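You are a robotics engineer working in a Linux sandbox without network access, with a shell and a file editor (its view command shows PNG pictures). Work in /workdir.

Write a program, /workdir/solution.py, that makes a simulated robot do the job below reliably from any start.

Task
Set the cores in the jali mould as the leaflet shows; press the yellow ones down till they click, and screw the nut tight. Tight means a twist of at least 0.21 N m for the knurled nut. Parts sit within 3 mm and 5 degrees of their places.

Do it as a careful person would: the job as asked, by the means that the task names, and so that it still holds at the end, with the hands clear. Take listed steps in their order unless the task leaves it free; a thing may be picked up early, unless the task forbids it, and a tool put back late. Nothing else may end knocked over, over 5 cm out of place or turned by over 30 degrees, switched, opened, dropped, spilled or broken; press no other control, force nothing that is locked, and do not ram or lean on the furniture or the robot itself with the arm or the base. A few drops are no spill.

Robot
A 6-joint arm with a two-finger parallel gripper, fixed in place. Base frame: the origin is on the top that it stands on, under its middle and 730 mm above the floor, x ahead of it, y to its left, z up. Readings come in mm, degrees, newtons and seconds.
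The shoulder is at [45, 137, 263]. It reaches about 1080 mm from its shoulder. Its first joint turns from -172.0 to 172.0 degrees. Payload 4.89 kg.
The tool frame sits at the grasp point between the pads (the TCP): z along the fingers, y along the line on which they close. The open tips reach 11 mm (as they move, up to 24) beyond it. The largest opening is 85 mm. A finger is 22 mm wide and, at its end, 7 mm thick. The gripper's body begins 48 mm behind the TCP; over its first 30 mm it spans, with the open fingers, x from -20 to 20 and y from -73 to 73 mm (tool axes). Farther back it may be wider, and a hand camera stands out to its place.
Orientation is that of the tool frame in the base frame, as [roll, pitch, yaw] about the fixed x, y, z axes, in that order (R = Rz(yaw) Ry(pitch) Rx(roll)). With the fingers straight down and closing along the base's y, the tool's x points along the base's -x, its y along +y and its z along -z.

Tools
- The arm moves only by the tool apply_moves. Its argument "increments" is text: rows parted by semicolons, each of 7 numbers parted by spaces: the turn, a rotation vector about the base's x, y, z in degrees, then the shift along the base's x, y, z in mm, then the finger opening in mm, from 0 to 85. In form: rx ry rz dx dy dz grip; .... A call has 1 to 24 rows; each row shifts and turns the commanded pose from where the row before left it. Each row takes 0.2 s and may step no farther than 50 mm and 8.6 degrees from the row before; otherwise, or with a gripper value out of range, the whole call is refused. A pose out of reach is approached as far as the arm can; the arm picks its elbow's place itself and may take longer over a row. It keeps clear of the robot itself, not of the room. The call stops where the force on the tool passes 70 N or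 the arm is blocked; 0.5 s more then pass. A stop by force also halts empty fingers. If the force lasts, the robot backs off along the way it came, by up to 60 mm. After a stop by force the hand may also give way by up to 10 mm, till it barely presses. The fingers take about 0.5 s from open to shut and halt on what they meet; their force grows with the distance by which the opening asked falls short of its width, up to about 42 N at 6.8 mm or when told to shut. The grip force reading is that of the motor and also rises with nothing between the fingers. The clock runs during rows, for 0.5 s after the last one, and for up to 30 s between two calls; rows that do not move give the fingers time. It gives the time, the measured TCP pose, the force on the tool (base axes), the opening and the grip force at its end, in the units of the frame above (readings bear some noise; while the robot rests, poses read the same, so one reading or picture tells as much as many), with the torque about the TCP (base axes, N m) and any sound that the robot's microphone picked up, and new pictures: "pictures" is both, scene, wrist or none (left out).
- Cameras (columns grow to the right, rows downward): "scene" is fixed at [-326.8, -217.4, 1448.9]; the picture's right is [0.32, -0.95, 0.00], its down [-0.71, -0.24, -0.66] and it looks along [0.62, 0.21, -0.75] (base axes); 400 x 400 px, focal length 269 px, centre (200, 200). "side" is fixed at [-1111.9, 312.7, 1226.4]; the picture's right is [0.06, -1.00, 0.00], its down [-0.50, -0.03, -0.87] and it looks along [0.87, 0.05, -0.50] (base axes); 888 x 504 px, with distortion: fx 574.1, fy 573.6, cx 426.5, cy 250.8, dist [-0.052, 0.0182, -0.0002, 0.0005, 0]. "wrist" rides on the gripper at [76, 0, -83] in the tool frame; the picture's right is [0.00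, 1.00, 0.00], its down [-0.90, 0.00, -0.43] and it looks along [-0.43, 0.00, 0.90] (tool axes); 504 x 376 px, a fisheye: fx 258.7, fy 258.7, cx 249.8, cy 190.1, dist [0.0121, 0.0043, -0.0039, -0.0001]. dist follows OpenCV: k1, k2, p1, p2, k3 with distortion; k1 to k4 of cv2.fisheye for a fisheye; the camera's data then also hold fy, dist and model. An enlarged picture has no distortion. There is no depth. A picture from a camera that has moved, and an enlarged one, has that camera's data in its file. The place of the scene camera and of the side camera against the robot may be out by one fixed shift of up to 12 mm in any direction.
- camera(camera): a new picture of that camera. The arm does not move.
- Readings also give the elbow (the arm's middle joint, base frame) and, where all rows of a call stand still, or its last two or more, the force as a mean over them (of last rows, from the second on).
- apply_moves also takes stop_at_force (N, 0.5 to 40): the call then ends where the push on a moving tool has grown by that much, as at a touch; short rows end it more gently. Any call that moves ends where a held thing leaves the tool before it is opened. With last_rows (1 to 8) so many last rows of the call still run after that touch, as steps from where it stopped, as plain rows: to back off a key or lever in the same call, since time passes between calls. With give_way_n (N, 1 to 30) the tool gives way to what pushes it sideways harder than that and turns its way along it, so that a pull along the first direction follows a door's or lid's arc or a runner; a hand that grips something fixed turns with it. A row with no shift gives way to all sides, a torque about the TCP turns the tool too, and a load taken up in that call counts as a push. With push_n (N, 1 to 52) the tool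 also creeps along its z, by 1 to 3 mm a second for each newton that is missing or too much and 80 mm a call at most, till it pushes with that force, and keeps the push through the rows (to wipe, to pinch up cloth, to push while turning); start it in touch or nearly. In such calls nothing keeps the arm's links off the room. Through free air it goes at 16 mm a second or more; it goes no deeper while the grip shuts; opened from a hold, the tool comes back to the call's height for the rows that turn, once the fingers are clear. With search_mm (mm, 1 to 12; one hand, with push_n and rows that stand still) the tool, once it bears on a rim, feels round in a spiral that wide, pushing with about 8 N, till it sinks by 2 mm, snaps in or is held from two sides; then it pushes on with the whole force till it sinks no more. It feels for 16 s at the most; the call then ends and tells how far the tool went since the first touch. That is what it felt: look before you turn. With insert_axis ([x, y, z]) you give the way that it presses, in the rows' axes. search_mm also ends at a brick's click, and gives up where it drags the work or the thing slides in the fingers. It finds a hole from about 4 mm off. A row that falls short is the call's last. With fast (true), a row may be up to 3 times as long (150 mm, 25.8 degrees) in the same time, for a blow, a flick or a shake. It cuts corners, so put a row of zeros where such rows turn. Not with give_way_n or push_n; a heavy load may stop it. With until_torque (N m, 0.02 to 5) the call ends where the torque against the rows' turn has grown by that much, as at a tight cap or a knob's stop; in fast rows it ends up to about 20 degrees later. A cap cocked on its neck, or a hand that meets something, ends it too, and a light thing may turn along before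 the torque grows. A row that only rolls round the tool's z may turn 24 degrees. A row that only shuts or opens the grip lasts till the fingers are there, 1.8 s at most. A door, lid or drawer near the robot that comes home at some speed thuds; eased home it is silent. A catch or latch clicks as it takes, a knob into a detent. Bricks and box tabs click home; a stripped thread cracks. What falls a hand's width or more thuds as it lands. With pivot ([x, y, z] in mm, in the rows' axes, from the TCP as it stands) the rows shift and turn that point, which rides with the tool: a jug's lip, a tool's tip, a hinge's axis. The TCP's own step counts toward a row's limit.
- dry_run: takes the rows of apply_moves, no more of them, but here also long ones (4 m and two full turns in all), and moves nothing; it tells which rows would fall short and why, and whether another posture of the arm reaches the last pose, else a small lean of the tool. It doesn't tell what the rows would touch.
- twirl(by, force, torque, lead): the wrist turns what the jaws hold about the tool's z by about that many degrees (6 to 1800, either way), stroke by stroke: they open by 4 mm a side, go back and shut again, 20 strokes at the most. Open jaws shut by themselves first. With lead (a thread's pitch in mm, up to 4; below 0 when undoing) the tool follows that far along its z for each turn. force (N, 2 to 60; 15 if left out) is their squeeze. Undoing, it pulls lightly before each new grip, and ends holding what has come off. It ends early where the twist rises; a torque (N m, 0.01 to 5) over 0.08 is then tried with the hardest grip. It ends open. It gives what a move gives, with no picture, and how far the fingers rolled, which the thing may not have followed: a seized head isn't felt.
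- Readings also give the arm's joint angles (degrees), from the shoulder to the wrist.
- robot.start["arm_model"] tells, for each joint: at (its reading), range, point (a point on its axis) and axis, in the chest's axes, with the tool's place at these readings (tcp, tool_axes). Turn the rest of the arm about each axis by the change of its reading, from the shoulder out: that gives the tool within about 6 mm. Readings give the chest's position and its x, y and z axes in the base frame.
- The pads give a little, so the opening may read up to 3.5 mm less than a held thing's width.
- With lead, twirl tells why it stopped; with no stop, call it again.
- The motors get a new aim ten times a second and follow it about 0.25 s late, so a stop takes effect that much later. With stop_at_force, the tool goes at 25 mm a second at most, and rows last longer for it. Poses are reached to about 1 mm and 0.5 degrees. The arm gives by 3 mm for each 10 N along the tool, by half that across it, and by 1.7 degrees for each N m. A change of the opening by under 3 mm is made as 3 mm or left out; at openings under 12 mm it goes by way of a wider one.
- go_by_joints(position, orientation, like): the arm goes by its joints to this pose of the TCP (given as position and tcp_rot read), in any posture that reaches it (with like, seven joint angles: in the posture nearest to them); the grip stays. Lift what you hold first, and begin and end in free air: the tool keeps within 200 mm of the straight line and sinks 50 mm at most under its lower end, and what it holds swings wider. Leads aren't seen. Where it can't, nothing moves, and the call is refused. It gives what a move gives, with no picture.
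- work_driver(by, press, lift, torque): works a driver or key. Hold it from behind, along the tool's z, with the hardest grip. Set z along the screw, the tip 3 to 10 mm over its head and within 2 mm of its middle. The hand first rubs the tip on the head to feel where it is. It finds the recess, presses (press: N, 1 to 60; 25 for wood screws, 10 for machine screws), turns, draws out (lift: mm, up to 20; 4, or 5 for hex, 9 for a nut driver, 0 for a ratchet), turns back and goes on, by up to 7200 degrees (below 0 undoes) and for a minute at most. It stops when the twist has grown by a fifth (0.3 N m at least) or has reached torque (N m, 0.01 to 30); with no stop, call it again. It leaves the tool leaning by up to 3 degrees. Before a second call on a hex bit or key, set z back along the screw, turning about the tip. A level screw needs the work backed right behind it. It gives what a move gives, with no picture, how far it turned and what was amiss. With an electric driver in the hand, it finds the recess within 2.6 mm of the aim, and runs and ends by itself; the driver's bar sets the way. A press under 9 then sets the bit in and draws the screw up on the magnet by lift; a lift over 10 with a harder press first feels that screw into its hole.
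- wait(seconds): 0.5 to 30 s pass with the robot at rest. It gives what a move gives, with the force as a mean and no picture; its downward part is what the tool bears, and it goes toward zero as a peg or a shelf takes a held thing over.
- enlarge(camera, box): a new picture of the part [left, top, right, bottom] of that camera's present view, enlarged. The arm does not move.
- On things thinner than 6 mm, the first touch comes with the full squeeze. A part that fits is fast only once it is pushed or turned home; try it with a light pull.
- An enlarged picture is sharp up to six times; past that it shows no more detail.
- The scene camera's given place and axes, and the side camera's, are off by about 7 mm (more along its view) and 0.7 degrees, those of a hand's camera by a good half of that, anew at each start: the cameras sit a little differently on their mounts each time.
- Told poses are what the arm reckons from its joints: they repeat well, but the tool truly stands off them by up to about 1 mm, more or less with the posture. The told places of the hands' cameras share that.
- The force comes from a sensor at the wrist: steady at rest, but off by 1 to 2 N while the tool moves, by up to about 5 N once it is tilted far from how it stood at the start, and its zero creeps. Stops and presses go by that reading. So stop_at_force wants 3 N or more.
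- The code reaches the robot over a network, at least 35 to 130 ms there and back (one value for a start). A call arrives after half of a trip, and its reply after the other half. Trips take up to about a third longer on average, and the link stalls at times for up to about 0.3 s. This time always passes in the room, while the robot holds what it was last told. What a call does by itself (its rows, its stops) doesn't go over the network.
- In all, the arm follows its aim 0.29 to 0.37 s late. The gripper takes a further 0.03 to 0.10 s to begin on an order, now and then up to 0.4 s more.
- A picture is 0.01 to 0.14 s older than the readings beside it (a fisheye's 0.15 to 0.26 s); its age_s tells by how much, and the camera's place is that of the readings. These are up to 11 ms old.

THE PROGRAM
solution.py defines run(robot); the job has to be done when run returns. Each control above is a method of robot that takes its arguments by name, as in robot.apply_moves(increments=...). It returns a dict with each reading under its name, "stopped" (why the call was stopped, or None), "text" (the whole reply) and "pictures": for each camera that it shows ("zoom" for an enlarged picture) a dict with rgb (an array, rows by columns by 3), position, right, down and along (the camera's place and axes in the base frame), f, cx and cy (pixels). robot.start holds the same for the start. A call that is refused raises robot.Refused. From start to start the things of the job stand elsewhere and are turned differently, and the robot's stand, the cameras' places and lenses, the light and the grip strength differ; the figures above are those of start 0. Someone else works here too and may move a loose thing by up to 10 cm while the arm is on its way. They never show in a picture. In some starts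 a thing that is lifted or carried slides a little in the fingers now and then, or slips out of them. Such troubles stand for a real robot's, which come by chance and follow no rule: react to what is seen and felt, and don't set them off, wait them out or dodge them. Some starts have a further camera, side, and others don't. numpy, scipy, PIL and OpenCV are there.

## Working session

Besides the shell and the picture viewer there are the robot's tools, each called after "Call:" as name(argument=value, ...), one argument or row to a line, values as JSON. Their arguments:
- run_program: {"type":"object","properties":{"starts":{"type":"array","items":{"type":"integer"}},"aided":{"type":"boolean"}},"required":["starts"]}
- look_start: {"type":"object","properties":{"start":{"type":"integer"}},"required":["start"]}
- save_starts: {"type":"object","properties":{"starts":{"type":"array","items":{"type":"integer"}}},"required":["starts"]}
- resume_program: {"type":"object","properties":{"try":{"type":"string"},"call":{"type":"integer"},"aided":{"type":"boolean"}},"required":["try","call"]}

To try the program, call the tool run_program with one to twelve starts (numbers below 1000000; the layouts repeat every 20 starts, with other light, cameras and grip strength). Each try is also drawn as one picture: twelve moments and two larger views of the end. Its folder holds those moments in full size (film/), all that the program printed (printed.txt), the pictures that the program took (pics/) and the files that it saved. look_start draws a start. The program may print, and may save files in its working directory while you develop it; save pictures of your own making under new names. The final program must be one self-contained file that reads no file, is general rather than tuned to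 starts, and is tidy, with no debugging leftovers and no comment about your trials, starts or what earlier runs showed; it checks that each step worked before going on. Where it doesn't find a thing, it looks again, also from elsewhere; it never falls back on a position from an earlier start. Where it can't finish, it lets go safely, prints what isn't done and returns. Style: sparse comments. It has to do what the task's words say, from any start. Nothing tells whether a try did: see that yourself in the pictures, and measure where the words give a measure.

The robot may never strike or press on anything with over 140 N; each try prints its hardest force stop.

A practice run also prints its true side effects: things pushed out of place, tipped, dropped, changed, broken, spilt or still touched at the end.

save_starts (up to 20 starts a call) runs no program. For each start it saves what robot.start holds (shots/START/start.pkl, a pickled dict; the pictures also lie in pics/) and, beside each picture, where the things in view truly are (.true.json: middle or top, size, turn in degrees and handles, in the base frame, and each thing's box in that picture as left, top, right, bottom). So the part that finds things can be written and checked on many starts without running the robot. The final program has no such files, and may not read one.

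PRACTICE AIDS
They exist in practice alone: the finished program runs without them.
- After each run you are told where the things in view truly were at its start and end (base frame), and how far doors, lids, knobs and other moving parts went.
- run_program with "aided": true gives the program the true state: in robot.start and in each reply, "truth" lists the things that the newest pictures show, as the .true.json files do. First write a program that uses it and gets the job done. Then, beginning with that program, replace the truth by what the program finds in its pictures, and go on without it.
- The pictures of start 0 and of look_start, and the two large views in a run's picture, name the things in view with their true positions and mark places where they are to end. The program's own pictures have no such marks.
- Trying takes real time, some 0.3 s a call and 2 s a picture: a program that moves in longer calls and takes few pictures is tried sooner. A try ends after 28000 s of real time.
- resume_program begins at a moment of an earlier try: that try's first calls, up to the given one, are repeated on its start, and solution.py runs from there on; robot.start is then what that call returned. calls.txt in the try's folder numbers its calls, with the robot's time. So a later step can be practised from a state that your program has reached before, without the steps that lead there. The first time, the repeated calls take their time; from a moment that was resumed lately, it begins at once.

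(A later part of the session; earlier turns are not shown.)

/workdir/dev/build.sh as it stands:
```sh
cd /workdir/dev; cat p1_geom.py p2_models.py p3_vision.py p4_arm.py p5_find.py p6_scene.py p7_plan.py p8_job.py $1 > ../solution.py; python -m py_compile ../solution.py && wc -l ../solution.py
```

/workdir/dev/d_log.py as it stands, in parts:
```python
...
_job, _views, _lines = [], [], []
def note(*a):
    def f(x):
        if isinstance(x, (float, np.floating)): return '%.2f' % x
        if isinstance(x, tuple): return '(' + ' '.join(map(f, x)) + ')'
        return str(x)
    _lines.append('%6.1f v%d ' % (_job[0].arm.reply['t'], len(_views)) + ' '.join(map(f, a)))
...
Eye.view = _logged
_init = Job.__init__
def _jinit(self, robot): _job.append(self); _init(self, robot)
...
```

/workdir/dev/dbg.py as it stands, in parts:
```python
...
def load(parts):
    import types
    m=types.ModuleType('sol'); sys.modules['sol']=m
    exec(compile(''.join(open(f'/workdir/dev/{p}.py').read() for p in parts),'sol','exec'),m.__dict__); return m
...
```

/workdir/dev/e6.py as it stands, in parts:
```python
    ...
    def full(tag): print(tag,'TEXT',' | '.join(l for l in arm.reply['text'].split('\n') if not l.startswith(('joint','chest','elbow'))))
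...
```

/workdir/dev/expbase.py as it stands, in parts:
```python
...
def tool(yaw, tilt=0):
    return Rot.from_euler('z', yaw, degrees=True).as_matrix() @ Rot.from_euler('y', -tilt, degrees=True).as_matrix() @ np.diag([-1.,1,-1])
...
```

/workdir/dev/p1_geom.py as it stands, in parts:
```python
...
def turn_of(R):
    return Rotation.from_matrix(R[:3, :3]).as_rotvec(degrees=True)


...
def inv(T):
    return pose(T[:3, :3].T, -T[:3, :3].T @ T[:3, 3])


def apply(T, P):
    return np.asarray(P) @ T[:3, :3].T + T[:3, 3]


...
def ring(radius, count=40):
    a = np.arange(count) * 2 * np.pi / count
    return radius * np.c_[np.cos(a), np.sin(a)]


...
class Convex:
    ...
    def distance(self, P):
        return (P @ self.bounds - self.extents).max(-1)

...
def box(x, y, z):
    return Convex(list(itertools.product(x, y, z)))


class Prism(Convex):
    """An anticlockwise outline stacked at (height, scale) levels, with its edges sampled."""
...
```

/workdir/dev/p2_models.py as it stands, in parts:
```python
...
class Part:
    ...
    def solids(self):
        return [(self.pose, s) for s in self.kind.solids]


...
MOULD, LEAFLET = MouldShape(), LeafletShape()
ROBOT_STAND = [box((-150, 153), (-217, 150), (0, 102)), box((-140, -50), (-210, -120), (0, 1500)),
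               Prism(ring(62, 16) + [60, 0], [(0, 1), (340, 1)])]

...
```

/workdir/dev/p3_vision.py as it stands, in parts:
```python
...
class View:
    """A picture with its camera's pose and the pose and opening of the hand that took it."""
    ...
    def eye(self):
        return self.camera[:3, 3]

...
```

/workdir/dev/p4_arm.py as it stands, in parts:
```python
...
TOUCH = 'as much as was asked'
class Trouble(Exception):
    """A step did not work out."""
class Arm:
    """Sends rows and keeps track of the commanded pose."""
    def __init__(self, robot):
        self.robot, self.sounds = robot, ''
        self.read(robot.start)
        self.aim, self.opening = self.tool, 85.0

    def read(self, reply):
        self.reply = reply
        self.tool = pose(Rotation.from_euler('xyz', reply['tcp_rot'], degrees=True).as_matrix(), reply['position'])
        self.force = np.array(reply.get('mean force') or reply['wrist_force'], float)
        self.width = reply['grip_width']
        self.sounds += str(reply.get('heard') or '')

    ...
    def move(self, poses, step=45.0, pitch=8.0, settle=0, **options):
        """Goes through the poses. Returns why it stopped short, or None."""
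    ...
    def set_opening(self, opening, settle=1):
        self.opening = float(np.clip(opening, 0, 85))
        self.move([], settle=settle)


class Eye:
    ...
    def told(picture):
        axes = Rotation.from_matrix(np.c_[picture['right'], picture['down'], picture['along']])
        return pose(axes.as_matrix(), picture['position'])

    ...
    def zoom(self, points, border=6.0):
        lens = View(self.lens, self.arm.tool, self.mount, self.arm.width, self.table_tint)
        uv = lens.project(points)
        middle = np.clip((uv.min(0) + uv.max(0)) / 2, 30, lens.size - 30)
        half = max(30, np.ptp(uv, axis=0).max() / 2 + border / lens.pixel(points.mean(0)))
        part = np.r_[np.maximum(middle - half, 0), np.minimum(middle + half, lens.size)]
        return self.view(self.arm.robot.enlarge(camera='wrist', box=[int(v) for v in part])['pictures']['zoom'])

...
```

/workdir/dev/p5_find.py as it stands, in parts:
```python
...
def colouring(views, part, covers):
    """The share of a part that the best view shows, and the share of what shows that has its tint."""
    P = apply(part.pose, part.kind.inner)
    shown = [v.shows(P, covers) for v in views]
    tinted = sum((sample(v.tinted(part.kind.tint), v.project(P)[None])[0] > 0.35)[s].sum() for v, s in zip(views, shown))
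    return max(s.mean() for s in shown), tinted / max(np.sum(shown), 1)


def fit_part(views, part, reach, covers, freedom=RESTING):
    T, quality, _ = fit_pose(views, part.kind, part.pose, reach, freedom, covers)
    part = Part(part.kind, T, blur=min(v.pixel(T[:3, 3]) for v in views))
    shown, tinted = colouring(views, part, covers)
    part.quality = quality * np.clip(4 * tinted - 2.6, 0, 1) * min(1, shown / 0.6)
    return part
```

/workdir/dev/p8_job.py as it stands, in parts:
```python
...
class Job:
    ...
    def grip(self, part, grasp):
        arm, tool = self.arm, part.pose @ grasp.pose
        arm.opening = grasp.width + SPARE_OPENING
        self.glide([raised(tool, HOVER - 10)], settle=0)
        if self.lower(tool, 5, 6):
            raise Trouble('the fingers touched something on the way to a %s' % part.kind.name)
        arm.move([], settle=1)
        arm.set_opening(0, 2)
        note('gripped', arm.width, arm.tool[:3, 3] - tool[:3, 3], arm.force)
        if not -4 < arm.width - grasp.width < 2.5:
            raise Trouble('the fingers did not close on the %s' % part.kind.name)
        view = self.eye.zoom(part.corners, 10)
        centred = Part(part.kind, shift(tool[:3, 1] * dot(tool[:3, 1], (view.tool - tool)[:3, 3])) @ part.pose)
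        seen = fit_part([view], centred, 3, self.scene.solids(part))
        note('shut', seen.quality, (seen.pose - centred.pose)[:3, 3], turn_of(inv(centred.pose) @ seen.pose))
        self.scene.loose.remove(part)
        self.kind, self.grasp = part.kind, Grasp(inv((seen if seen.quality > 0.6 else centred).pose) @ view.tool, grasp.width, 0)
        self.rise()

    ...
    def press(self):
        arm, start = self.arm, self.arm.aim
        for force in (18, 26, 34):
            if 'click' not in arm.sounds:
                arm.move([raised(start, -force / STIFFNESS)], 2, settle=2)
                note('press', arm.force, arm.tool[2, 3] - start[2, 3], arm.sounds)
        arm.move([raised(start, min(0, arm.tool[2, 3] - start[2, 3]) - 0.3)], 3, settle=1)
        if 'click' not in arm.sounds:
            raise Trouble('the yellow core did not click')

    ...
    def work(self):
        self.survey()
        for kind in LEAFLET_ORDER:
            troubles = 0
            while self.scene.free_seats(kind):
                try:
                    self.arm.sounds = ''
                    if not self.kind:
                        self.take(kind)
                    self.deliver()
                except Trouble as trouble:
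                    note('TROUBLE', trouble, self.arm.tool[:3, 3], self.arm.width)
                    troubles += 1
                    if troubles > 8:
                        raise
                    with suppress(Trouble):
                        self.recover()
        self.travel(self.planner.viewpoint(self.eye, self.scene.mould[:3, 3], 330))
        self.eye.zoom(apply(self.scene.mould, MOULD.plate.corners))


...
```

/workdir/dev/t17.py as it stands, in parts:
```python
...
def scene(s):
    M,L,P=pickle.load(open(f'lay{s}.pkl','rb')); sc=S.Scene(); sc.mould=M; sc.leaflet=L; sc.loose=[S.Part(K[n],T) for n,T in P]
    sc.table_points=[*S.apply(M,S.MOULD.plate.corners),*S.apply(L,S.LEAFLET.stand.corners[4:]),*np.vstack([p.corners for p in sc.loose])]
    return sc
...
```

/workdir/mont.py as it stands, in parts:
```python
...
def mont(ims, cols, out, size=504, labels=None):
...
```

```bash
cd /workdir; cat solution.py; for r in 015_start12 016_start12; do echo == $r; ls runs/$r runs/$r/pics; cat runs/$r/printed.txt; tail -8 runs/$r/calls.txt | cut -c1-200; done; sed -n 36,52p runs/014_start12/calls.txt | cut -c1-220; cat runs/014_start12/notes.txt | head -30
```

```text
def run(robot):
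    print(robot.start['position'], robot.start['tcp_rot'], robot.start['grip_width'])
    robot.camera(camera='wrist')
== 015_start12
runs/015_start12:
calls.txt
film
film.png
pics
printed.txt
solution.py

runs/015_start12/pics:
056_wrist.json
056_wrist.png
057_wrist.json
057_wrist.png
058_wrist.json
058_wrist.png
059_wrist.json
059_wrist.png
[230.3, -66.1, 88.3] [-179.9, -45.1, 165.0] 44.8
83.1 [230.6, -66.2, 78.0] [-0.7, -0.2, -0.3]
84.1 [230.7, -66.2, 78.0] [-0.6, -0.1, -0.1]
85.0 [230.7, -66.2, 78.0] [-0.7, -0.4, -0.2]
41 80.1 s apply_moves
42 80.2 s camera
43 80.4 s enlarge
44 82.1 s apply_moves
45 82.1 s camera
46 83.1 s apply_moves
47 84.1 s apply_moves
48 85.0 s apply_moves
== 016_start12
runs/016_start12:
calls.txt
film
film.png
pics
printed.txt
solution.py

runs/016_start12/pics:
060_wrist.json
060_wrist.png
[230.6, -66.4, 28.5] [-179.9, -45.0, 165.0] 44.8
40 74.3 s enlarge
41 80.1 s apply_moves
42 80.2 s camera
43 80.4 s enlarge
44 82.1 s apply_moves
45 85.4 s apply_moves
46 86.4 s apply_moves
47 86.5 s camera
36 69.6 s apply_moves
37 70.7 s apply_moves
38 72.1 s apply_moves
39 74.3 s apply_moves
40 74.3 s enlarge
41 80.1 s apply_moves
42 80.2 s camera
43 80.4 s enlarge
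44 82.1 s apply_moves
45 85.4 s apply_moves
46 86.4 s apply_moves
47 87.8 s apply_moves
48 89.1 s apply_moves
49 91.7 s apply_moves
50 93.9 s apply_moves
51 93.9 s camera
52 96.5 s apply_moves
  43.0 v14 examined centre core [ 432.13 -230.62   20.8 ] ([ 431.93 -230.84   20.8 ] 0.88) 48
  51.1 v14 gripped 47.60 [-0.13  0.34 -0.02] [-0.26 -0.01  0.03]
  51.1 v15 shut 0.30 [-0.44 -0.11  0.  ] [0.   0.   6.72]
  57.0 v16 grip centre core 0.93 [ 0.23 -0.   -1.03] [-0.01  0.03 -0.  ]
  70.7 v17 insert True -0.48 [ 0.36 -0.06] [-0.21  0.39  0.09]
  74.3 v18 seated centre core 0.93 [ 0.68 -0.02  0.41] 0.06
  80.1 v20 examined knurled nut [219.92 -63.64   8.  ] ([220.14 -63.54   8.  ] 1.00) 29
  87.8 v20 gripped 0.00 [ 0.48 -0.13  0.4 ] [-0.42 -0.2  -0.18]
  87.8 v20 TROUBLE the fingers did not close on the knurled nut [230.8 -66.4  28.5] 0.00
 131.6 v31 TROUBLE no knurled nut can be taken [549.4 130.9 291. ] 85.00
 167.6 v42 TROUBLE no knurled nut can be taken [549.6 130.7 290.4] 85.00
 203.4 v53 TROUBLE no knurled nut can be taken [549.4 130.4 290.3] 85.00
 239.3 v64 TROUBLE no knurled nut can be taken [549.7 130.4 290.8] 85.00
 275.4 v75 TROUBLE no knurled nut can be taken [549.3 130.2 290. ] 85.00
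 311.3 v86 TROUBLE no knurled nut can be taken [549.4 130.5 290.3] 85.00
 347.3 v97 TROUBLE no knurled nut can be taken [549.5 130.9 290.6] 85.00
 383.2 v108 TROUBLE no knurled nut can be taken [549.5 130.3 290.7] 85.00
```

```bash
cd /workdir; cat runs/014_start0/notes.txt | cut -c1-200; ls; cat dev/dbg.py; cat dev/truth.py; cat mont.py dev/mont.py 2>/dev/null
```

```text
  45.9 v14 examined centre core [ 268.   -230.65   20.8 ] ([ 267.76 -230.59   20.8 ] 0.97) 48
  55.1 v14 gripped 46.70 [ 0.39 -0.02  0.46] [ 0.13 -0.5   0.29]
  55.1 v15 shut 0.92 [0.05 0.19 0.  ] [ 0.    0.   -3.49]
  61.0 v16 grip centre core 0.98 [-0.19  0.    0.28] [-0.04 -0.07 -0.  ]
  68.2 v17 stood 0.21 [-0.37 -0.72  1.05]
  73.6 v19 examined centre core [ 599.61 -120.23   20.8 ] ([ 599.42 -120.36   20.8 ] 0.94) 48
  81.0 v19 gripped 46.70 [ 0.18 -0.04  0.18] [ 0.   -0.45 -0.02]
  81.0 v20 shut 0.92 [0.14 0.22 0.  ] [ 0.    0.   -4.42]
  85.7 v21 grip centre core 0.96 [ 0.09 -0.   -0.07] [ 0.04 -0.1  -0.  ]
  98.8 v22 insert True -0.23 [-0.26 -0.22] [-0.08 -0.53 -0.29]
 102.1 v23 seated centre core 0.94 [-0.13  0.03  0.14] 0.04
 104.8 v25 examined knurled nut [ 310.93 -388.59    8.  ] ([ 310.72 -388.8     8.  ] 0.98) 29
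 111.5 v25 gripped 30.00 [0.08 0.4  0.32] [-0.12 -0.27 -0.35]
 111.5 v26 shut 0.82 [-0.06  0.1   0.  ] [0.   0.   0.48]
 116.2 v27 grip knurled nut 0.99 [-0.63 -0.    0.44] [-0.24  0.93 -0.02]
 122.6 v28 insert True 7.47 [-0.31  0.3 ] [ 0.01 -0.44 -0.21]
 187.4 v28 twirl [ 500.9 -340.2   89.6] None 970.00
 250.3 v28 twirl [ 500.  -339.7   86.6] None 900.00
 287.9 v28 twirl [ 499.9 -339.7   86. ] the twist at the wrist rose to the torque asked for 319.00
 295.4 v28 tighten [0.12 0.3  0.46 0.5  0.61] 27.90
 299.7 v29 seated knurled nut 0.99 [-0.66  0.31 -0.46] 0.94
 308.3 v31 examined yellow core [ 771.72 -267.61   12.  ] ([ 771.7  -267.45   12.  ] 0.99) 14
 315.6 v31 gripped 14.10 [0.41 0.24 0.07] [-1.06 -0.55  1.69]
 315.6 v32 shut 0.99 [-0.36  0.11  0.  ] [ 0.   -0.61 -0.  ]
 325.1 v33 grip yellow core 0.99 [ 0.16 -0.   -0.23] [ 0.69 -0.   -0.  ]
 332.4 v34 stood -0.07 [-1.3  -0.24 -0.66]
 339.2 v36 examined yellow core [ 599.61 -118.95   23.2 ] ([ 599.72 -118.73   23.2 ] 0.92) 14
 346.3 v36 gripped 14.10 [-0.06  0.34 -0.48] [-0.56 -0.47 -0.09]
 346.3 v37 shut 0.90 [-0.1  -0.09 -0.  ] [0.   0.   0.36]
 350.8 v38 grip yellow core 0.99 [-0.53 -0.    1.54] [ 0.69 -0.    0.  ]
 359.6 v39 insert True -0.39 [ 0.01 -0.01] [-0.7  -0.59  0.51]
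 361.5 v39 press [-3.93  0.62 15.88] -1.20 snap
 362.9 v39 press [-4.33  1.83 20.57] -1.20 snap
 364.3 v39 press [-6.02  3.74 28.38] -1.20 snap
 366.0 v39 TROUBLE the yellow core did not click [ 499.3 -285.6   70.2] 14.10
 369.8 v40 grip yellow core 0.85 [-1.18  0.    0.77] [-0.53  0.   -0.  ]
 378.6 v41 insert True -0.39 [-0.29 -0.01] [-0.99 -0.46  0.99]
 380.5 v41 press [-3.2   1.57 15.64] -0.40 
 381.9 v41 press [-5.12  3.38 21.05] -1.20 snap
 383.4 v41 press [-6.06  3.28 28.34] -1.20 snap
 385.0 v41 TROUBLE the yellow core did not click [ 499.6 -285.6   70.2] 14.10
 388.8 v42 grip yellow core 0.93 [-0.08  0.    0.33] [ 0.51 -0.    0.  ]
 397.9 v43 insert True -0.69 [-0.09 -0.21] [-0.68 -0.56  0.36]
 399.7 v43 press [-3.76  0.48 15.56] -1.10 snap
 401.1 v43 press [-4.86  3.1  22.63] -1.10 snap
 402.6 v43 press [-6.59  4.9  30.1 ] -1.30 snap
 404.2 v43 TROUBLE the yellow core did not click [ 499.4 -285.7   69.8] 14.10
 408.2 v44 grip yellow core 0.88 [-0.45  0.    0.19] [ 0.09 -0.    0.  ]
 417.1 v45 insert True -0.79 [-0.39 -0.01] [-0.67 -0.55  0.84]
 419.0 v45 press [-2.92  1.49 15.61] -0.40 
 420.4 v45 press [-4.87  3.57 20.89] -1.10 snap
 421.9 v45 press [-5.68  3.23 28.22] -1.20 snap
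 423.5 v45 TROUBLE the yellow core did not click [ 499.3 -285.7   69.8] 14.10
 427.3 v46 grip yellow core 0.91 [-0.16  0.    0.33] [ 0.75 -0.    0.  ]
 436.1 v47 insert True -0.89 [-0.09 -0.11] [-0.44 -0.25  0.5 ]
 438.0 v47 press [-3.39  1.5  15.91] -1.10 snap
 439.4 v47 press [-4.88  4.39 21.31] -1.10 snap
 440.9 v47 press [-5.56  3.74 28.34] -1.10 snap
 442.5 v47 TROUBLE the yellow core did not click [ 499.6 -285.6   69.8] 14.10
 446.3 v48 grip yellow core 0.88 [-0.43  0.    0.19] [ 0.3 -0.   0. ]
 455.4 v49 insert True -0.79 [-0.09 -0.21] [-0.88 -0.02  0.61]
 457.2 v49 press [-3.17  2.07 15.48] -0.30 
 458.6 v49 press [-4.79  3.49 22.26] -1.40 snap
 460.1 v49 press [-6.8   6.36 28.98] -1.40 snap
 461.7 v49 TROUBLE the yellow core did not click [ 499.4 -285.7   69.6] 14.10
 465.5 v50 grip yellow core 0.86 [-0.42  0.    0.18] [ 0.45 -0.    0.  ]
 474.4 v51 insert True -0.89 [-0.29  0.09] [-0.61  0.24  0.6 ]
 476.2 v51 press [-2.83  2.26 15.49] -0.40 
 477.7 v51 press [-4.24  1.87 20.48] -1.20 snap
 479.1 v51 press [-6.78  6.22 29.01] -1.20 snap
 480.7 v51 TROUBLE the yellow core did not click [ 499.5 -285.8   69.7] 14.10
 484.5 v52 grip yellow core 0.88 [-0.75  0.    0.32] [ 0.19 -0.    0.  ]
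 493.7 v53 insert True -1.09 [-0.29 -0.11] [-0.57 -0.13  0.75]
 495.6 v53 press [-2.9   1.92 15.62] -0.40 
 497.0 v53 press [-4.94  4.1  20.88] -1.10 snap
 498.4 v53 press [-6.58  6.3  29.  ] -1.10 snap
 500.1 v53 TROUBLE the yellow core did not click [ 499.5 -285.7   69.6] 14.10
 503.9 v54 grip yellow core 0.90 [-0.57  0.    0.07] [ 0.19 -0.    0.  ]
 513.0 v55 insert True -1.09 [-0.19 -0.01] [-0.14 -0.3   0.49]
 514.8 v55 press [-2.39  1.77 15.39] -0.30 
 516.2 v55 press [-4.9   4.28 21.02] -1.30 snap
 517.7 v55 press [-6.5   6.08 28.84] -1.40 snap
 519.3 v55 TROUBLE the yellow core did not click [ 499.7 -285.6   69.3] 14.10
__pycache__
an1.py
an2.py
an3.py
an4.py
dev
m.png
m1.png
m2.png
m3.png
m4.png
mont.py
pics
runs
shots
solution.py
start0
import numpy as np, cv2, pickle, sys, importlib.util
np.set_printoptions(precision=2, suppress=True, linewidth=170)
sys.path.insert(0,'/workdir')
from mont import mont
def load(parts):
    import types
    m=types.ModuleType('sol'); sys.modules['sol']=m
    exec(compile(''.join(open(f'/workdir/dev/{p}.py').read() for p in parts),'sol','exec'),m.__dict__); return m
def overlay(S,view,items,scale=1,covers=()):
    im=np.clip(view.rgb,0,255).astype(np.uint8)
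    if scale!=1: im=cv2.resize(im,None,fx=scale,fy=scale,interpolation=cv2.INTER_CUBIC)
    for shape,T in items:
        P,_,_,_,so=shape.edges(S.apply(S.inv(T),view.eye)); W=S.apply(T,P); h=view.hidden(W,covers)
        for p,s,hh in zip(view.project(W),so,h):
            if hh: continue
            c=[(0,255,0),(0,255,255),(255,0,255),(255,0,0)][s]
            cv2.circle(im,tuple(int(v) for v in ((p+.5)*scale-.5)*16),12,c,-1,cv2.LINE_AA,4)
    return im
def view_of(S,l,tint=(0.04,-0.15)):
    tag,rgb,f,c,tool,cam,w=l[:7]
    return S.View({'rgb':rgb,'f':f[0],'cx':c[0]+.5,'cy':c[1]+.5},tool,S.inv(tool)@cam,w,np.array(tint))
def view_of(S,l,tint=(0.04,-0.15),mount=None):
    tag,rgb,f,c,tool,cam,w=l[:7]
    p={'rgb':rgb,'f':f[0],'fy':f[1],'cx':c[0]+.5,'cy':c[1]+.5}
    if rgb.shape[:2]==(376,504) and len(l)>7 and l[7] is not None and np.ndim(l[7])==1: p.update(model='fisheye',dist=l[7])
    return S.View(p,tool,S.inv(tool)@cam if mount is None else mount,w,np.array(tint))
import json,glob
def truth(s):
    d={}
    for f in glob.glob(f'/workdir/shots/{s}/pics/*.true.json'):
        for t in json.load(open(f))['things']:
            d[(t['name'],tuple(t.get('centre',t.get('top',()))))]=t
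    return list(d.values())
import cv2, numpy as np
def mont(ims, cols, out, size=504, labels=None):
    o=[]
    for k,i in enumerate(ims):
        if i.ndim==2: i=np.dstack([i]*3)
        h,w=i.shape[:2]; s=size/max(h,w)
        i=cv2.resize(i,None,fx=s,fy=s,interpolation=cv2.INTER_AREA if s<1 else cv2.INTER_CUBIC) if s!=1 else i.copy()
        c=np.zeros((size,size,3),np.uint8); c[:i.shape[0],:i.shape[1]]=i[:size,:size]
        if labels: cv2.putText(c,str(labels[k]),(4,16),0,0.5,(255,0,255),1,cv2.LINE_AA)
        o.append(c)
    while len(o)%cols: o.append(np.zeros_like(o[0]))
    cv2.imwrite(out,np.vstack([np.hstack(o[r:r+cols]) for r in range(0,len(o),cols)])[:,:,::-1])
```

```bash
cd /workdir; ls runs/014_start12/pics | head -60 | tr '\n' ' '; python -c "
import cv2,glob
from mont import mont
fs=sorted(glob.glob('runs/014_start12/pics/*.png'))
print(len(fs))
import json
f2=sorted(glob.glob('runs/015_start12/pics/*.png'))+sorted(glob.glob('runs/016_start12/pics/*.png'))
w=[f for f in fs if 'wrist' in f or 'zoom' in f]
sel=w[18:21]+f2
mont([cv2.imread(f)[:,:,::-1] for f in sel],4,'m.png',440,[f[5:] for f in sel])
"
```

```text
000_scene.json 000_scene.png 000_side.json 000_side.png 000_wrist.json 000_wrist.png 004_zoom.json 004_zoom.png 005_wrist.json 005_wrist.png 007_zoom.json 007_zoom.png 008_wrist.json 008_wrist.png 011_zoom.json 011_zoom.png 012_wrist.json 012_wrist.png 014_zoom.json 014_zoom.png 015_wrist.json 015_wrist.png 018_zoom.json 018_zoom.png 020_zoom.json 020_zoom.png 023_zoom.json 023_zoom.png 026_wrist.json 026_wrist.png 027_zoom.json 027_zoom.png 033_zoom.json 033_zoom.png 037_zoom.json 037_zoom.png 038_wrist.json 038_wrist.png 049_zoom.json 049_zoom.png 052_wrist.json 052_wrist.png 053_zoom.json 053_zoom.png 063_wrist.json 063_wrist.png 065_wrist.json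 065_wrist.png 069_wrist.json 069_wrist.png 072_wrist.json 072_wrist.png 074_wrist.json 074_wrist.png 077_wrist.json 077_wrist.png 079_wrist.json 079_wrist.png 082_wrist.json 082_wrist.png 110
```

View /workdir/m.png

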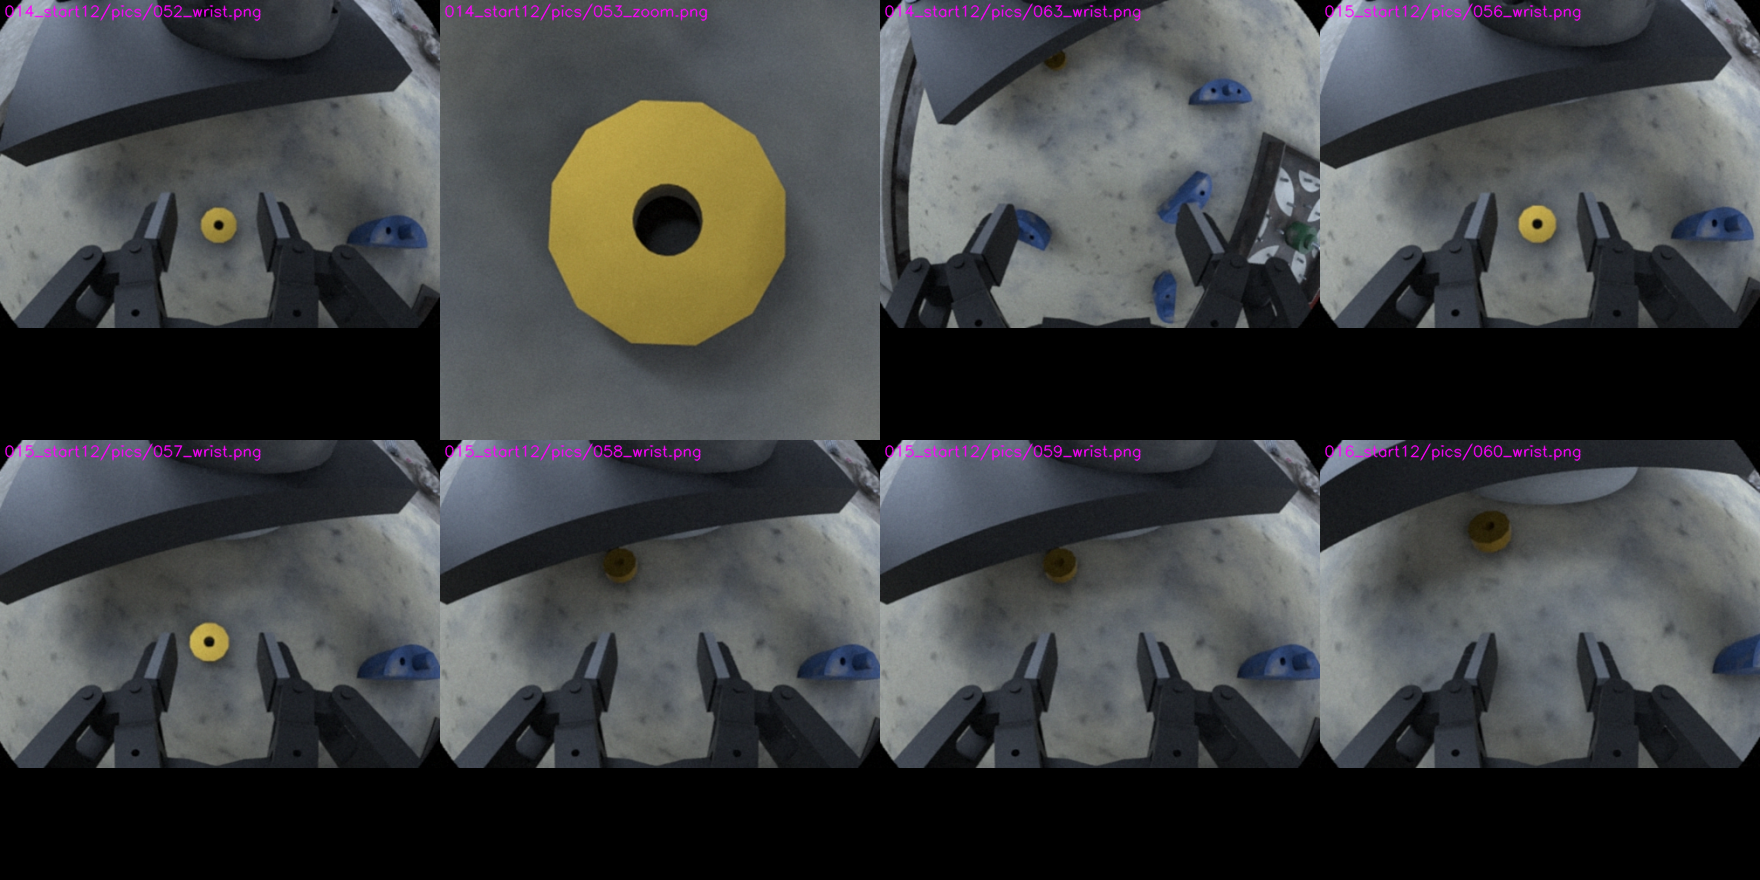

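```bash
cd /workdir/dev; cat > t19.py <<'E'
from dbg import *
import json
S=load(['p1_geom','p2_models','p3_vision','p4_arm'])
def vw(f):
    j=json.load(open(f+'.json')); j['rgb']=cv2.imread(f+'.png')[:,:,::-1]
    cam=S.Eye.told(j); return S.View(j,np.eye(4),cam,85,np.zeros(2))
v=vw('/workdir/runs/016_start12/pics/060_wrist')
im=cv2.resize((np.clip(v.rgb/255,0,1)**0.6*255).astype(np.uint8),None,fx=3,fy=3,interpolation=cv2.INTER_CUBIC)
cv2.imwrite('/workdir/m.png',im[:500,:,::-1])
for uv in [(180,57),(200,65),(230,71),(260,72),(290,68),(320,58),(335,47)]:
    r=v.ray(uv); p=v.eye-r*v.eye[2]/r[2]; print(uv,p,np.hypot(*p[:2]))
import pickle
for s in range(20):
    L=pickle.load(open(f'lay{s}.pkl','rb'))
    if s==0: print(type(L), [type(x) for x in L])
E
python t19.py; cat t17.py | head -30
```

```text
(180, 57) [ 60.6  -79.82   0.  ] 100.21964671507862
(200, 65) [ 76.82 -65.13   0.  ] 100.71485967225604
(230, 71) [ 91.14 -43.88   0.  ] 101.1504835816992
(260, 72) [ 98.29 -22.11   0.  ] 100.74251507865658
(290, 68) [99.01  2.01  0.  ] 99.03371292917647
(320, 58) [91.61 31.5   0.  ] 96.87593043615016
(335, 47) [79.12 52.15  0.  ] 94.7584683178195
<class 'tuple'> [<class 'numpy.ndarray'>, <class 'numpy.ndarray'>, <class 'list'>]
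from dbg import *
import time
S=load(['p1_geom','p2_models','p3_vision','p4_arm','p5_find','p6_scene','p7_plan'])
K={k.name:k for k in S.LEAFLET_ORDER}
def scene(s):
    M,L,P=pickle.load(open(f'lay{s}.pkl','rb')); sc=S.Scene(); sc.mould=M; sc.leaflet=L; sc.loose=[S.Part(K[n],T) for n,T in P]
    sc.table_points=[*S.apply(M,S.MOULD.plate.corners),*S.apply(L,S.LEAFLET.stand.corners[4:]),*np.vstack([p.corners for p in sc.loose])]
    return sc
class A: pass
if __name__=='__main__':
  for s in map(int,sys.argv[1:]):
    sc=scene(s); arm=A(); arm.aim=S.pose(S.downward(S.heading(sc.mould[:3,3])),sc.mould[:3,3]+[0,0,250]); pl=S.Planner(sc,arm); t=time.time(); out=[]; rows=0
    for kind in S.LEAFLET_ORDER:
        n=0
        while any(p.kind is kind for p in sc.loose) and n<14:
            n+=1
            c=sorted([p for p in sc.loose if p.kind is kind],key=lambda p:S.norm(p.middle-arm.aim[:3,3]))
            r=next(((p,m,mv) for mv in (1,2,3) for p in c for m in [pl.pick(p,mv)] if m),None)
            if not r: out.append('FAIL %s %s'%(kind.name,[(p.middle.round(),len(pl.grasps(p))) for p in c])); sc.loose=[p for p in sc.loose if p not in c]; break
            p,m,mv=r; G=p.pose@m.grasp.pose; G2=m.goal@m.grasp.pose
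            try:
                rows+=len(pl.route(S.raised(G,70),m.grasp.width+16)); arm.aim=S.raised(G,70); sc.loose.remove(p)
                h=S.raised(G2,{S.CENTRE:84,S.NUT:32}.get(kind,72) if mv==1 else 70)
                rows+=len(pl.route(h,m.grasp.width,S.apply(S.inv(m.grasp.pose),kind.skin)))
            except S.Trouble: out.append('NOROUTE'); sc.loose=[q for q in sc.loose if q is not p]
            arm.aim=S.raised(G2,70)
            if mv==1: sc.seated.append((kind,m.seat))
            else: sc.loose.append(S.Part(kind,m.goal))
            out.append('%s%d'%(kind.name[0],mv)+('' if mv==1 and m.cost<35 else '(%d,%d,w%d,c%d)'%(S.angle_between(G[:3,2],-S.EZ).round(),S.angle_between(G2[:3,2],-S.EZ).round(),m.grasp.width,m.cost)))
    print(s,round(time.time()-t),'s',rows,'rows',' '.join(out),flush=True)
```

View /workdir/m.png

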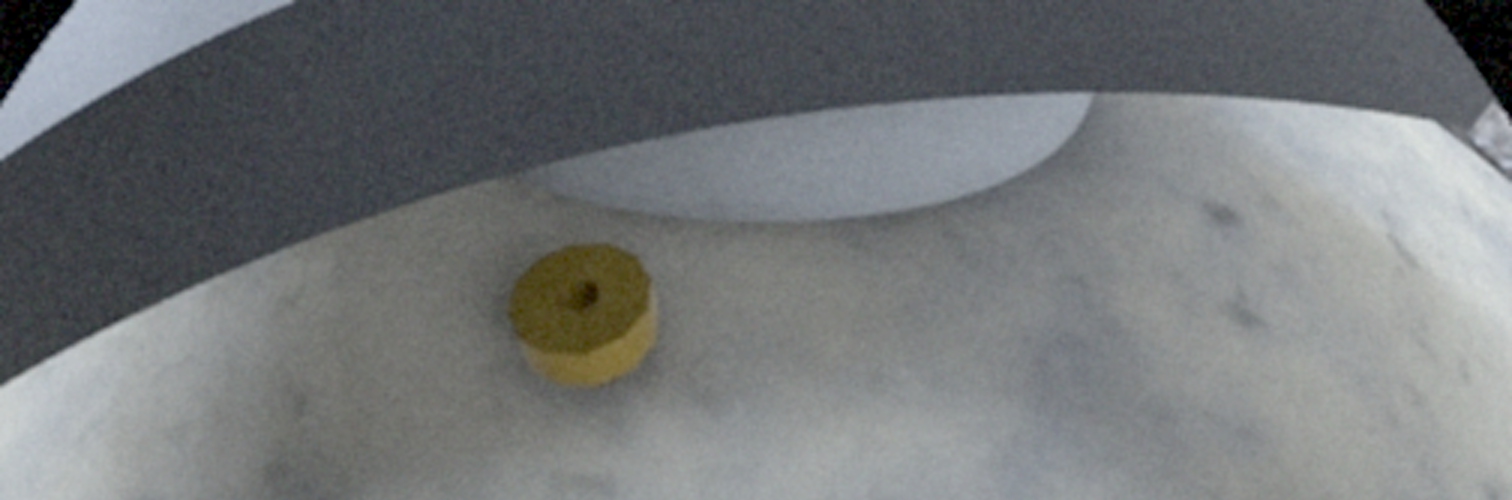

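```bash
cd /workdir/dev; cat > t20.py <<'E'
from dbg import *
S=load(['p1_geom','p2_models'])
im=np.full((1000,1000,3),255,np.uint8)
px=lambda p:(int(500-p[1]/1.6),int(800-p[0]/1.6))
col={'centre core':(0,160,0),'knurled nut':(0,120,200),'yellow core':(0,220,220),'petal core':(0,0,255),'fan core':(255,0,0)}
cv2.rectangle(im,px((-150,-217)),px((153,150)),(0,0,0),1); cv2.circle(im,px((0,0)),62,(0,0,0),1)
for s in range(20):
    M,L,P=pickle.load(open(f'lay{s}.pkl','rb'))
    d=[(S.ROBOT_STAND[0].distance(np.r_[T[:2,3],50]).round(),n[:3]) for n,T in P]
    st=pickle.load(open(f'/workdir/shots/{s}/start.pkl','rb'))
    print(s,st['chest position'],M[:2,3].round(),sorted(d)[:3], 'lying', sum(abs(T[2,2])<.5 for n,T in P))
    for n,T in P: cv2.circle(im,px(T[:2,3]),5,col[n],-1)
    cv2.polylines(im,[np.array([px(p) for p in S.apply(M,S.SQUARE*140)])],True,(190,190,190))
cv2.imwrite('/workdir/m.png',im)
E
python t20.py
```

```text
0 [0.1, -0.0, 263.1] [ 500. -340.] [(np.float64(115.0), 'cen'), (np.float64(160.0), 'fan'), (np.float64(233.0), 'knu')] lying 4
1 [0.0, -0.0, 262.8] [ 550. -339.] [(np.float64(76.0), 'knu'), (np.float64(200.0), 'fan'), (np.float64(222.0), 'fan')] lying 4
2 [-0.3, -0.2, 262.9] [ 550. -340.] [(np.float64(172.0), 'fan'), (np.float64(179.0), 'fan'), (np.float64(213.0), 'knu')] lying 4
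3 [0.0, 0.1, 262.8] [ 500. -339.] [(np.float64(106.0), 'fan'), (np.float64(158.0), 'knu'), (np.float64(160.0), 'fan')] lying 4
4 [0.1, 0.1, 263.0] [ 500. -290.] [(np.float64(60.0), 'fan'), (np.float64(112.0), 'cen'), (np.float64(133.0), 'fan')] lying 4
5 [0.0, 0.0, 262.9] [ 501. -341.] [(np.float64(124.0), 'fan'), (np.float64(128.0), 'cen'), (np.float64(150.0), 'fan')] lying 4
6 [-0.0, 0.2, 263.0] [ 499. -339.] [(np.float64(103.0), 'cen'), (np.float64(141.0), 'knu'), (np.float64(156.0), 'fan')] lying 4
7 [-0.0, -0.0, 263.1] [ 550. -340.] [(np.float64(131.0), 'cen'), (np.float64(207.0), 'fan'), (np.float64(236.0), 'fan')] lying 4
8 [0.0, -0.0, 263.1] [ 551. -340.] [(np.float64(172.0), 'fan'), (np.float64(202.0), 'knu'), (np.float64(228.0), 'fan')] lying 4
9 [-0.0, 0.1, 262.9] [ 503. -276.] [(np.float64(180.0), 'fan'), (np.float64(213.0), 'fan'), (np.float64(310.0), 'knu')] lying 5
10 [-0.1, 0.1, 263.0] [ 600. -340.] [(np.float64(77.0), 'fan'), (np.float64(229.0), 'cen'), (np.float64(244.0), 'fan')] lying 4
11 [-0.1, -0.1, 263.0] [ 260. -450.] [(np.float64(46.0), 'fan'), (np.float64(131.0), 'fan'), (np.float64(171.0), 'knu')] lying 3
12 [0.1, 0.0, 262.9] [559. 148.] [(np.float64(68.0), 'knu'), (np.float64(125.0), 'fan'), (np.float64(152.0), 'fan')] lying 4
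13 [0.0, 0.1, 262.9] [ 600. -340.] [(np.float64(111.0), 'knu'), (np.float64(173.0), 'cen'), (np.float64(217.0), 'fan')] lying 4
14 [-0.2, 0.1, 263.2] [ 550. -240.] [(np.float64(66.0), 'cen'), (np.float64(105.0), 'fan'), (np.float64(150.0), 'fan')] lying 4
15 [-0.1, -0.1, 263.1] [ 500. -340.] [(np.float64(124.0), 'fan'), (np.float64(153.0), 'fan'), (np.float64(204.0), 'cen')] lying 4
16 [0.2, 0.1, 262.8] [ 600. -291.] [(np.float64(156.0), 'fan'), (np.float64(186.0), 'fan'), (np.float64(243.0), 'fan')] lying 4
17 [-0.1, 0.1, 262.8] [ 450. -340.] [(np.float64(22.0), 'fan'), (np.float64(69.0), 'cen'), (np.float64(142.0), 'knu')] lying 4
18 [-0.1, 0.2, 263.0] [ 500. -290.] [(np.float64(100.0), 'fan'), (np.float64(113.0), 'fan'), (np.float64(127.0), 'cen')] lying 3
19 [0.1, -0.0, 262.9] [ 499. -290.] [(np.float64(28.0), 'fan'), (np.float64(82.0), 'knu'), (np.float64(109.0), 'cen')] lying 4
```

View /workdir/m.png

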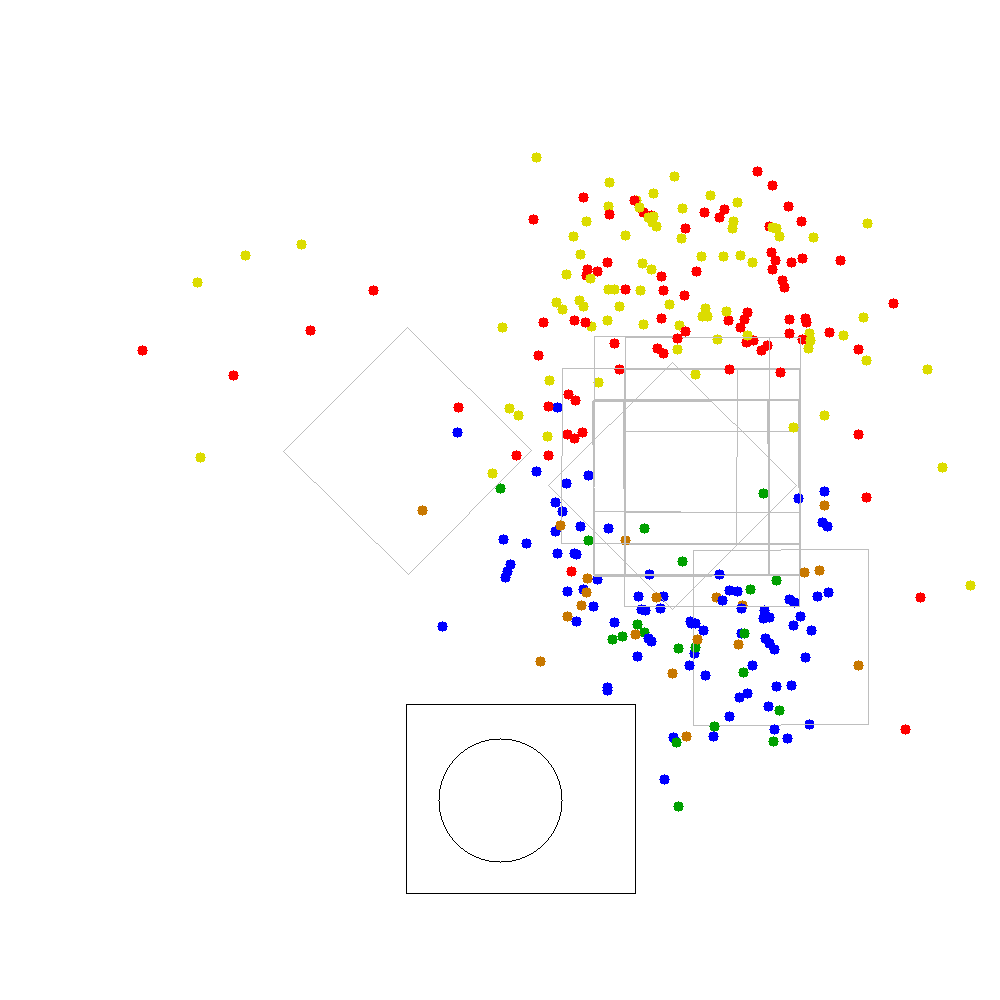

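```bash
cd /workdir/dev; python - <<'E'
import re
s=open('p8_job.py').read()
s=s.replace("""            if 'click' not in arm.sounds:
                arm.move""","""            if not arm.clicked:
                arm.move""").replace("arm.tool[2, 3] - start[2, 3], arm.sounds)","arm.tool[2, 3] - start[2, 3], arm.clicked)")
s=s.replace("""        if 'click' not in arm.sounds:
            raise""","""        if not arm.clicked:
            raise""").replace("self.arm.sounds = ''","self.arm.clicked = False")
s=s.replace("""        arm.move([], settle=1)
        arm.set_opening(0, 2)
        note('gripped'""","""        arm.move([], settle=1)
        view = self.eye.zoom(part.corners, 12)
        seen = fit_part([view], part, 3, self.scene.solids(part))
        tinted = colouring([view], part, self.scene.solids(part))
        note('low', seen.quality, tinted, (seen.pose - part.pose)[:3, 3], turn_of(inv(part.pose) @ seen.pose))
        if tinted[1] < 0.7:
            raise Trouble('the %s is no longer there' % part.kind.name)
        arm.set_opening(0, 2)
        note('gripped'""")
s=s.replace("if troubles > 8:","if troubles > 3:")
open('p8_job.py','w').write(s)
s=open('p4_arm.py').read()
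s=s.replace("self.robot, self.sounds = robot, ''","self.robot, self.clicked = robot, False")
s=s.replace("""        self.sounds += str(reply.get('heard') or '')""","""        self.clicked |= any(sound in str(reply.get('heard')) for sound in ('click', 'snap'))""")
open('p4_arm.py','w').write(s)
s=open('p2_models.py').read()
s=s.replace("""ROBOT_STAND = [box((-150, 153), (-217, 150), (0, 102)), box((-140, -50), (-210, -120), (0, 1500)),
""","""ROBOT_STAND = [box((-150, 153), (-217, 150), (69, 102)), Prism(ring(103, 16), [(0, 1), (70, 1)]),
               box((-140, -50), (-210, -120), (0, 1500)),
""")
open('p2_models.py','w').write(s)
s=open('d_log.py').read()
s=s.replace("_init = Job.__init__","""_read = Arm.read
def _lread(self, reply):
    _read(self, reply)
    if _job and hasattr(_job[0], 'arm') and (reply.get('heard') or (reply.get('stopped') and TOUCH not in reply['stopped'])):
        note('  REPLY', reply.get('heard'), '|', reply.get('stopped'), '|', self.tool[:3, 3], self.width)
Arm.read = _lread
_init = Job.__init__""")
open('d_log.py','w').write(s)
E
sh build.sh d_log.py
```

```text
1583 ../solution.py
```

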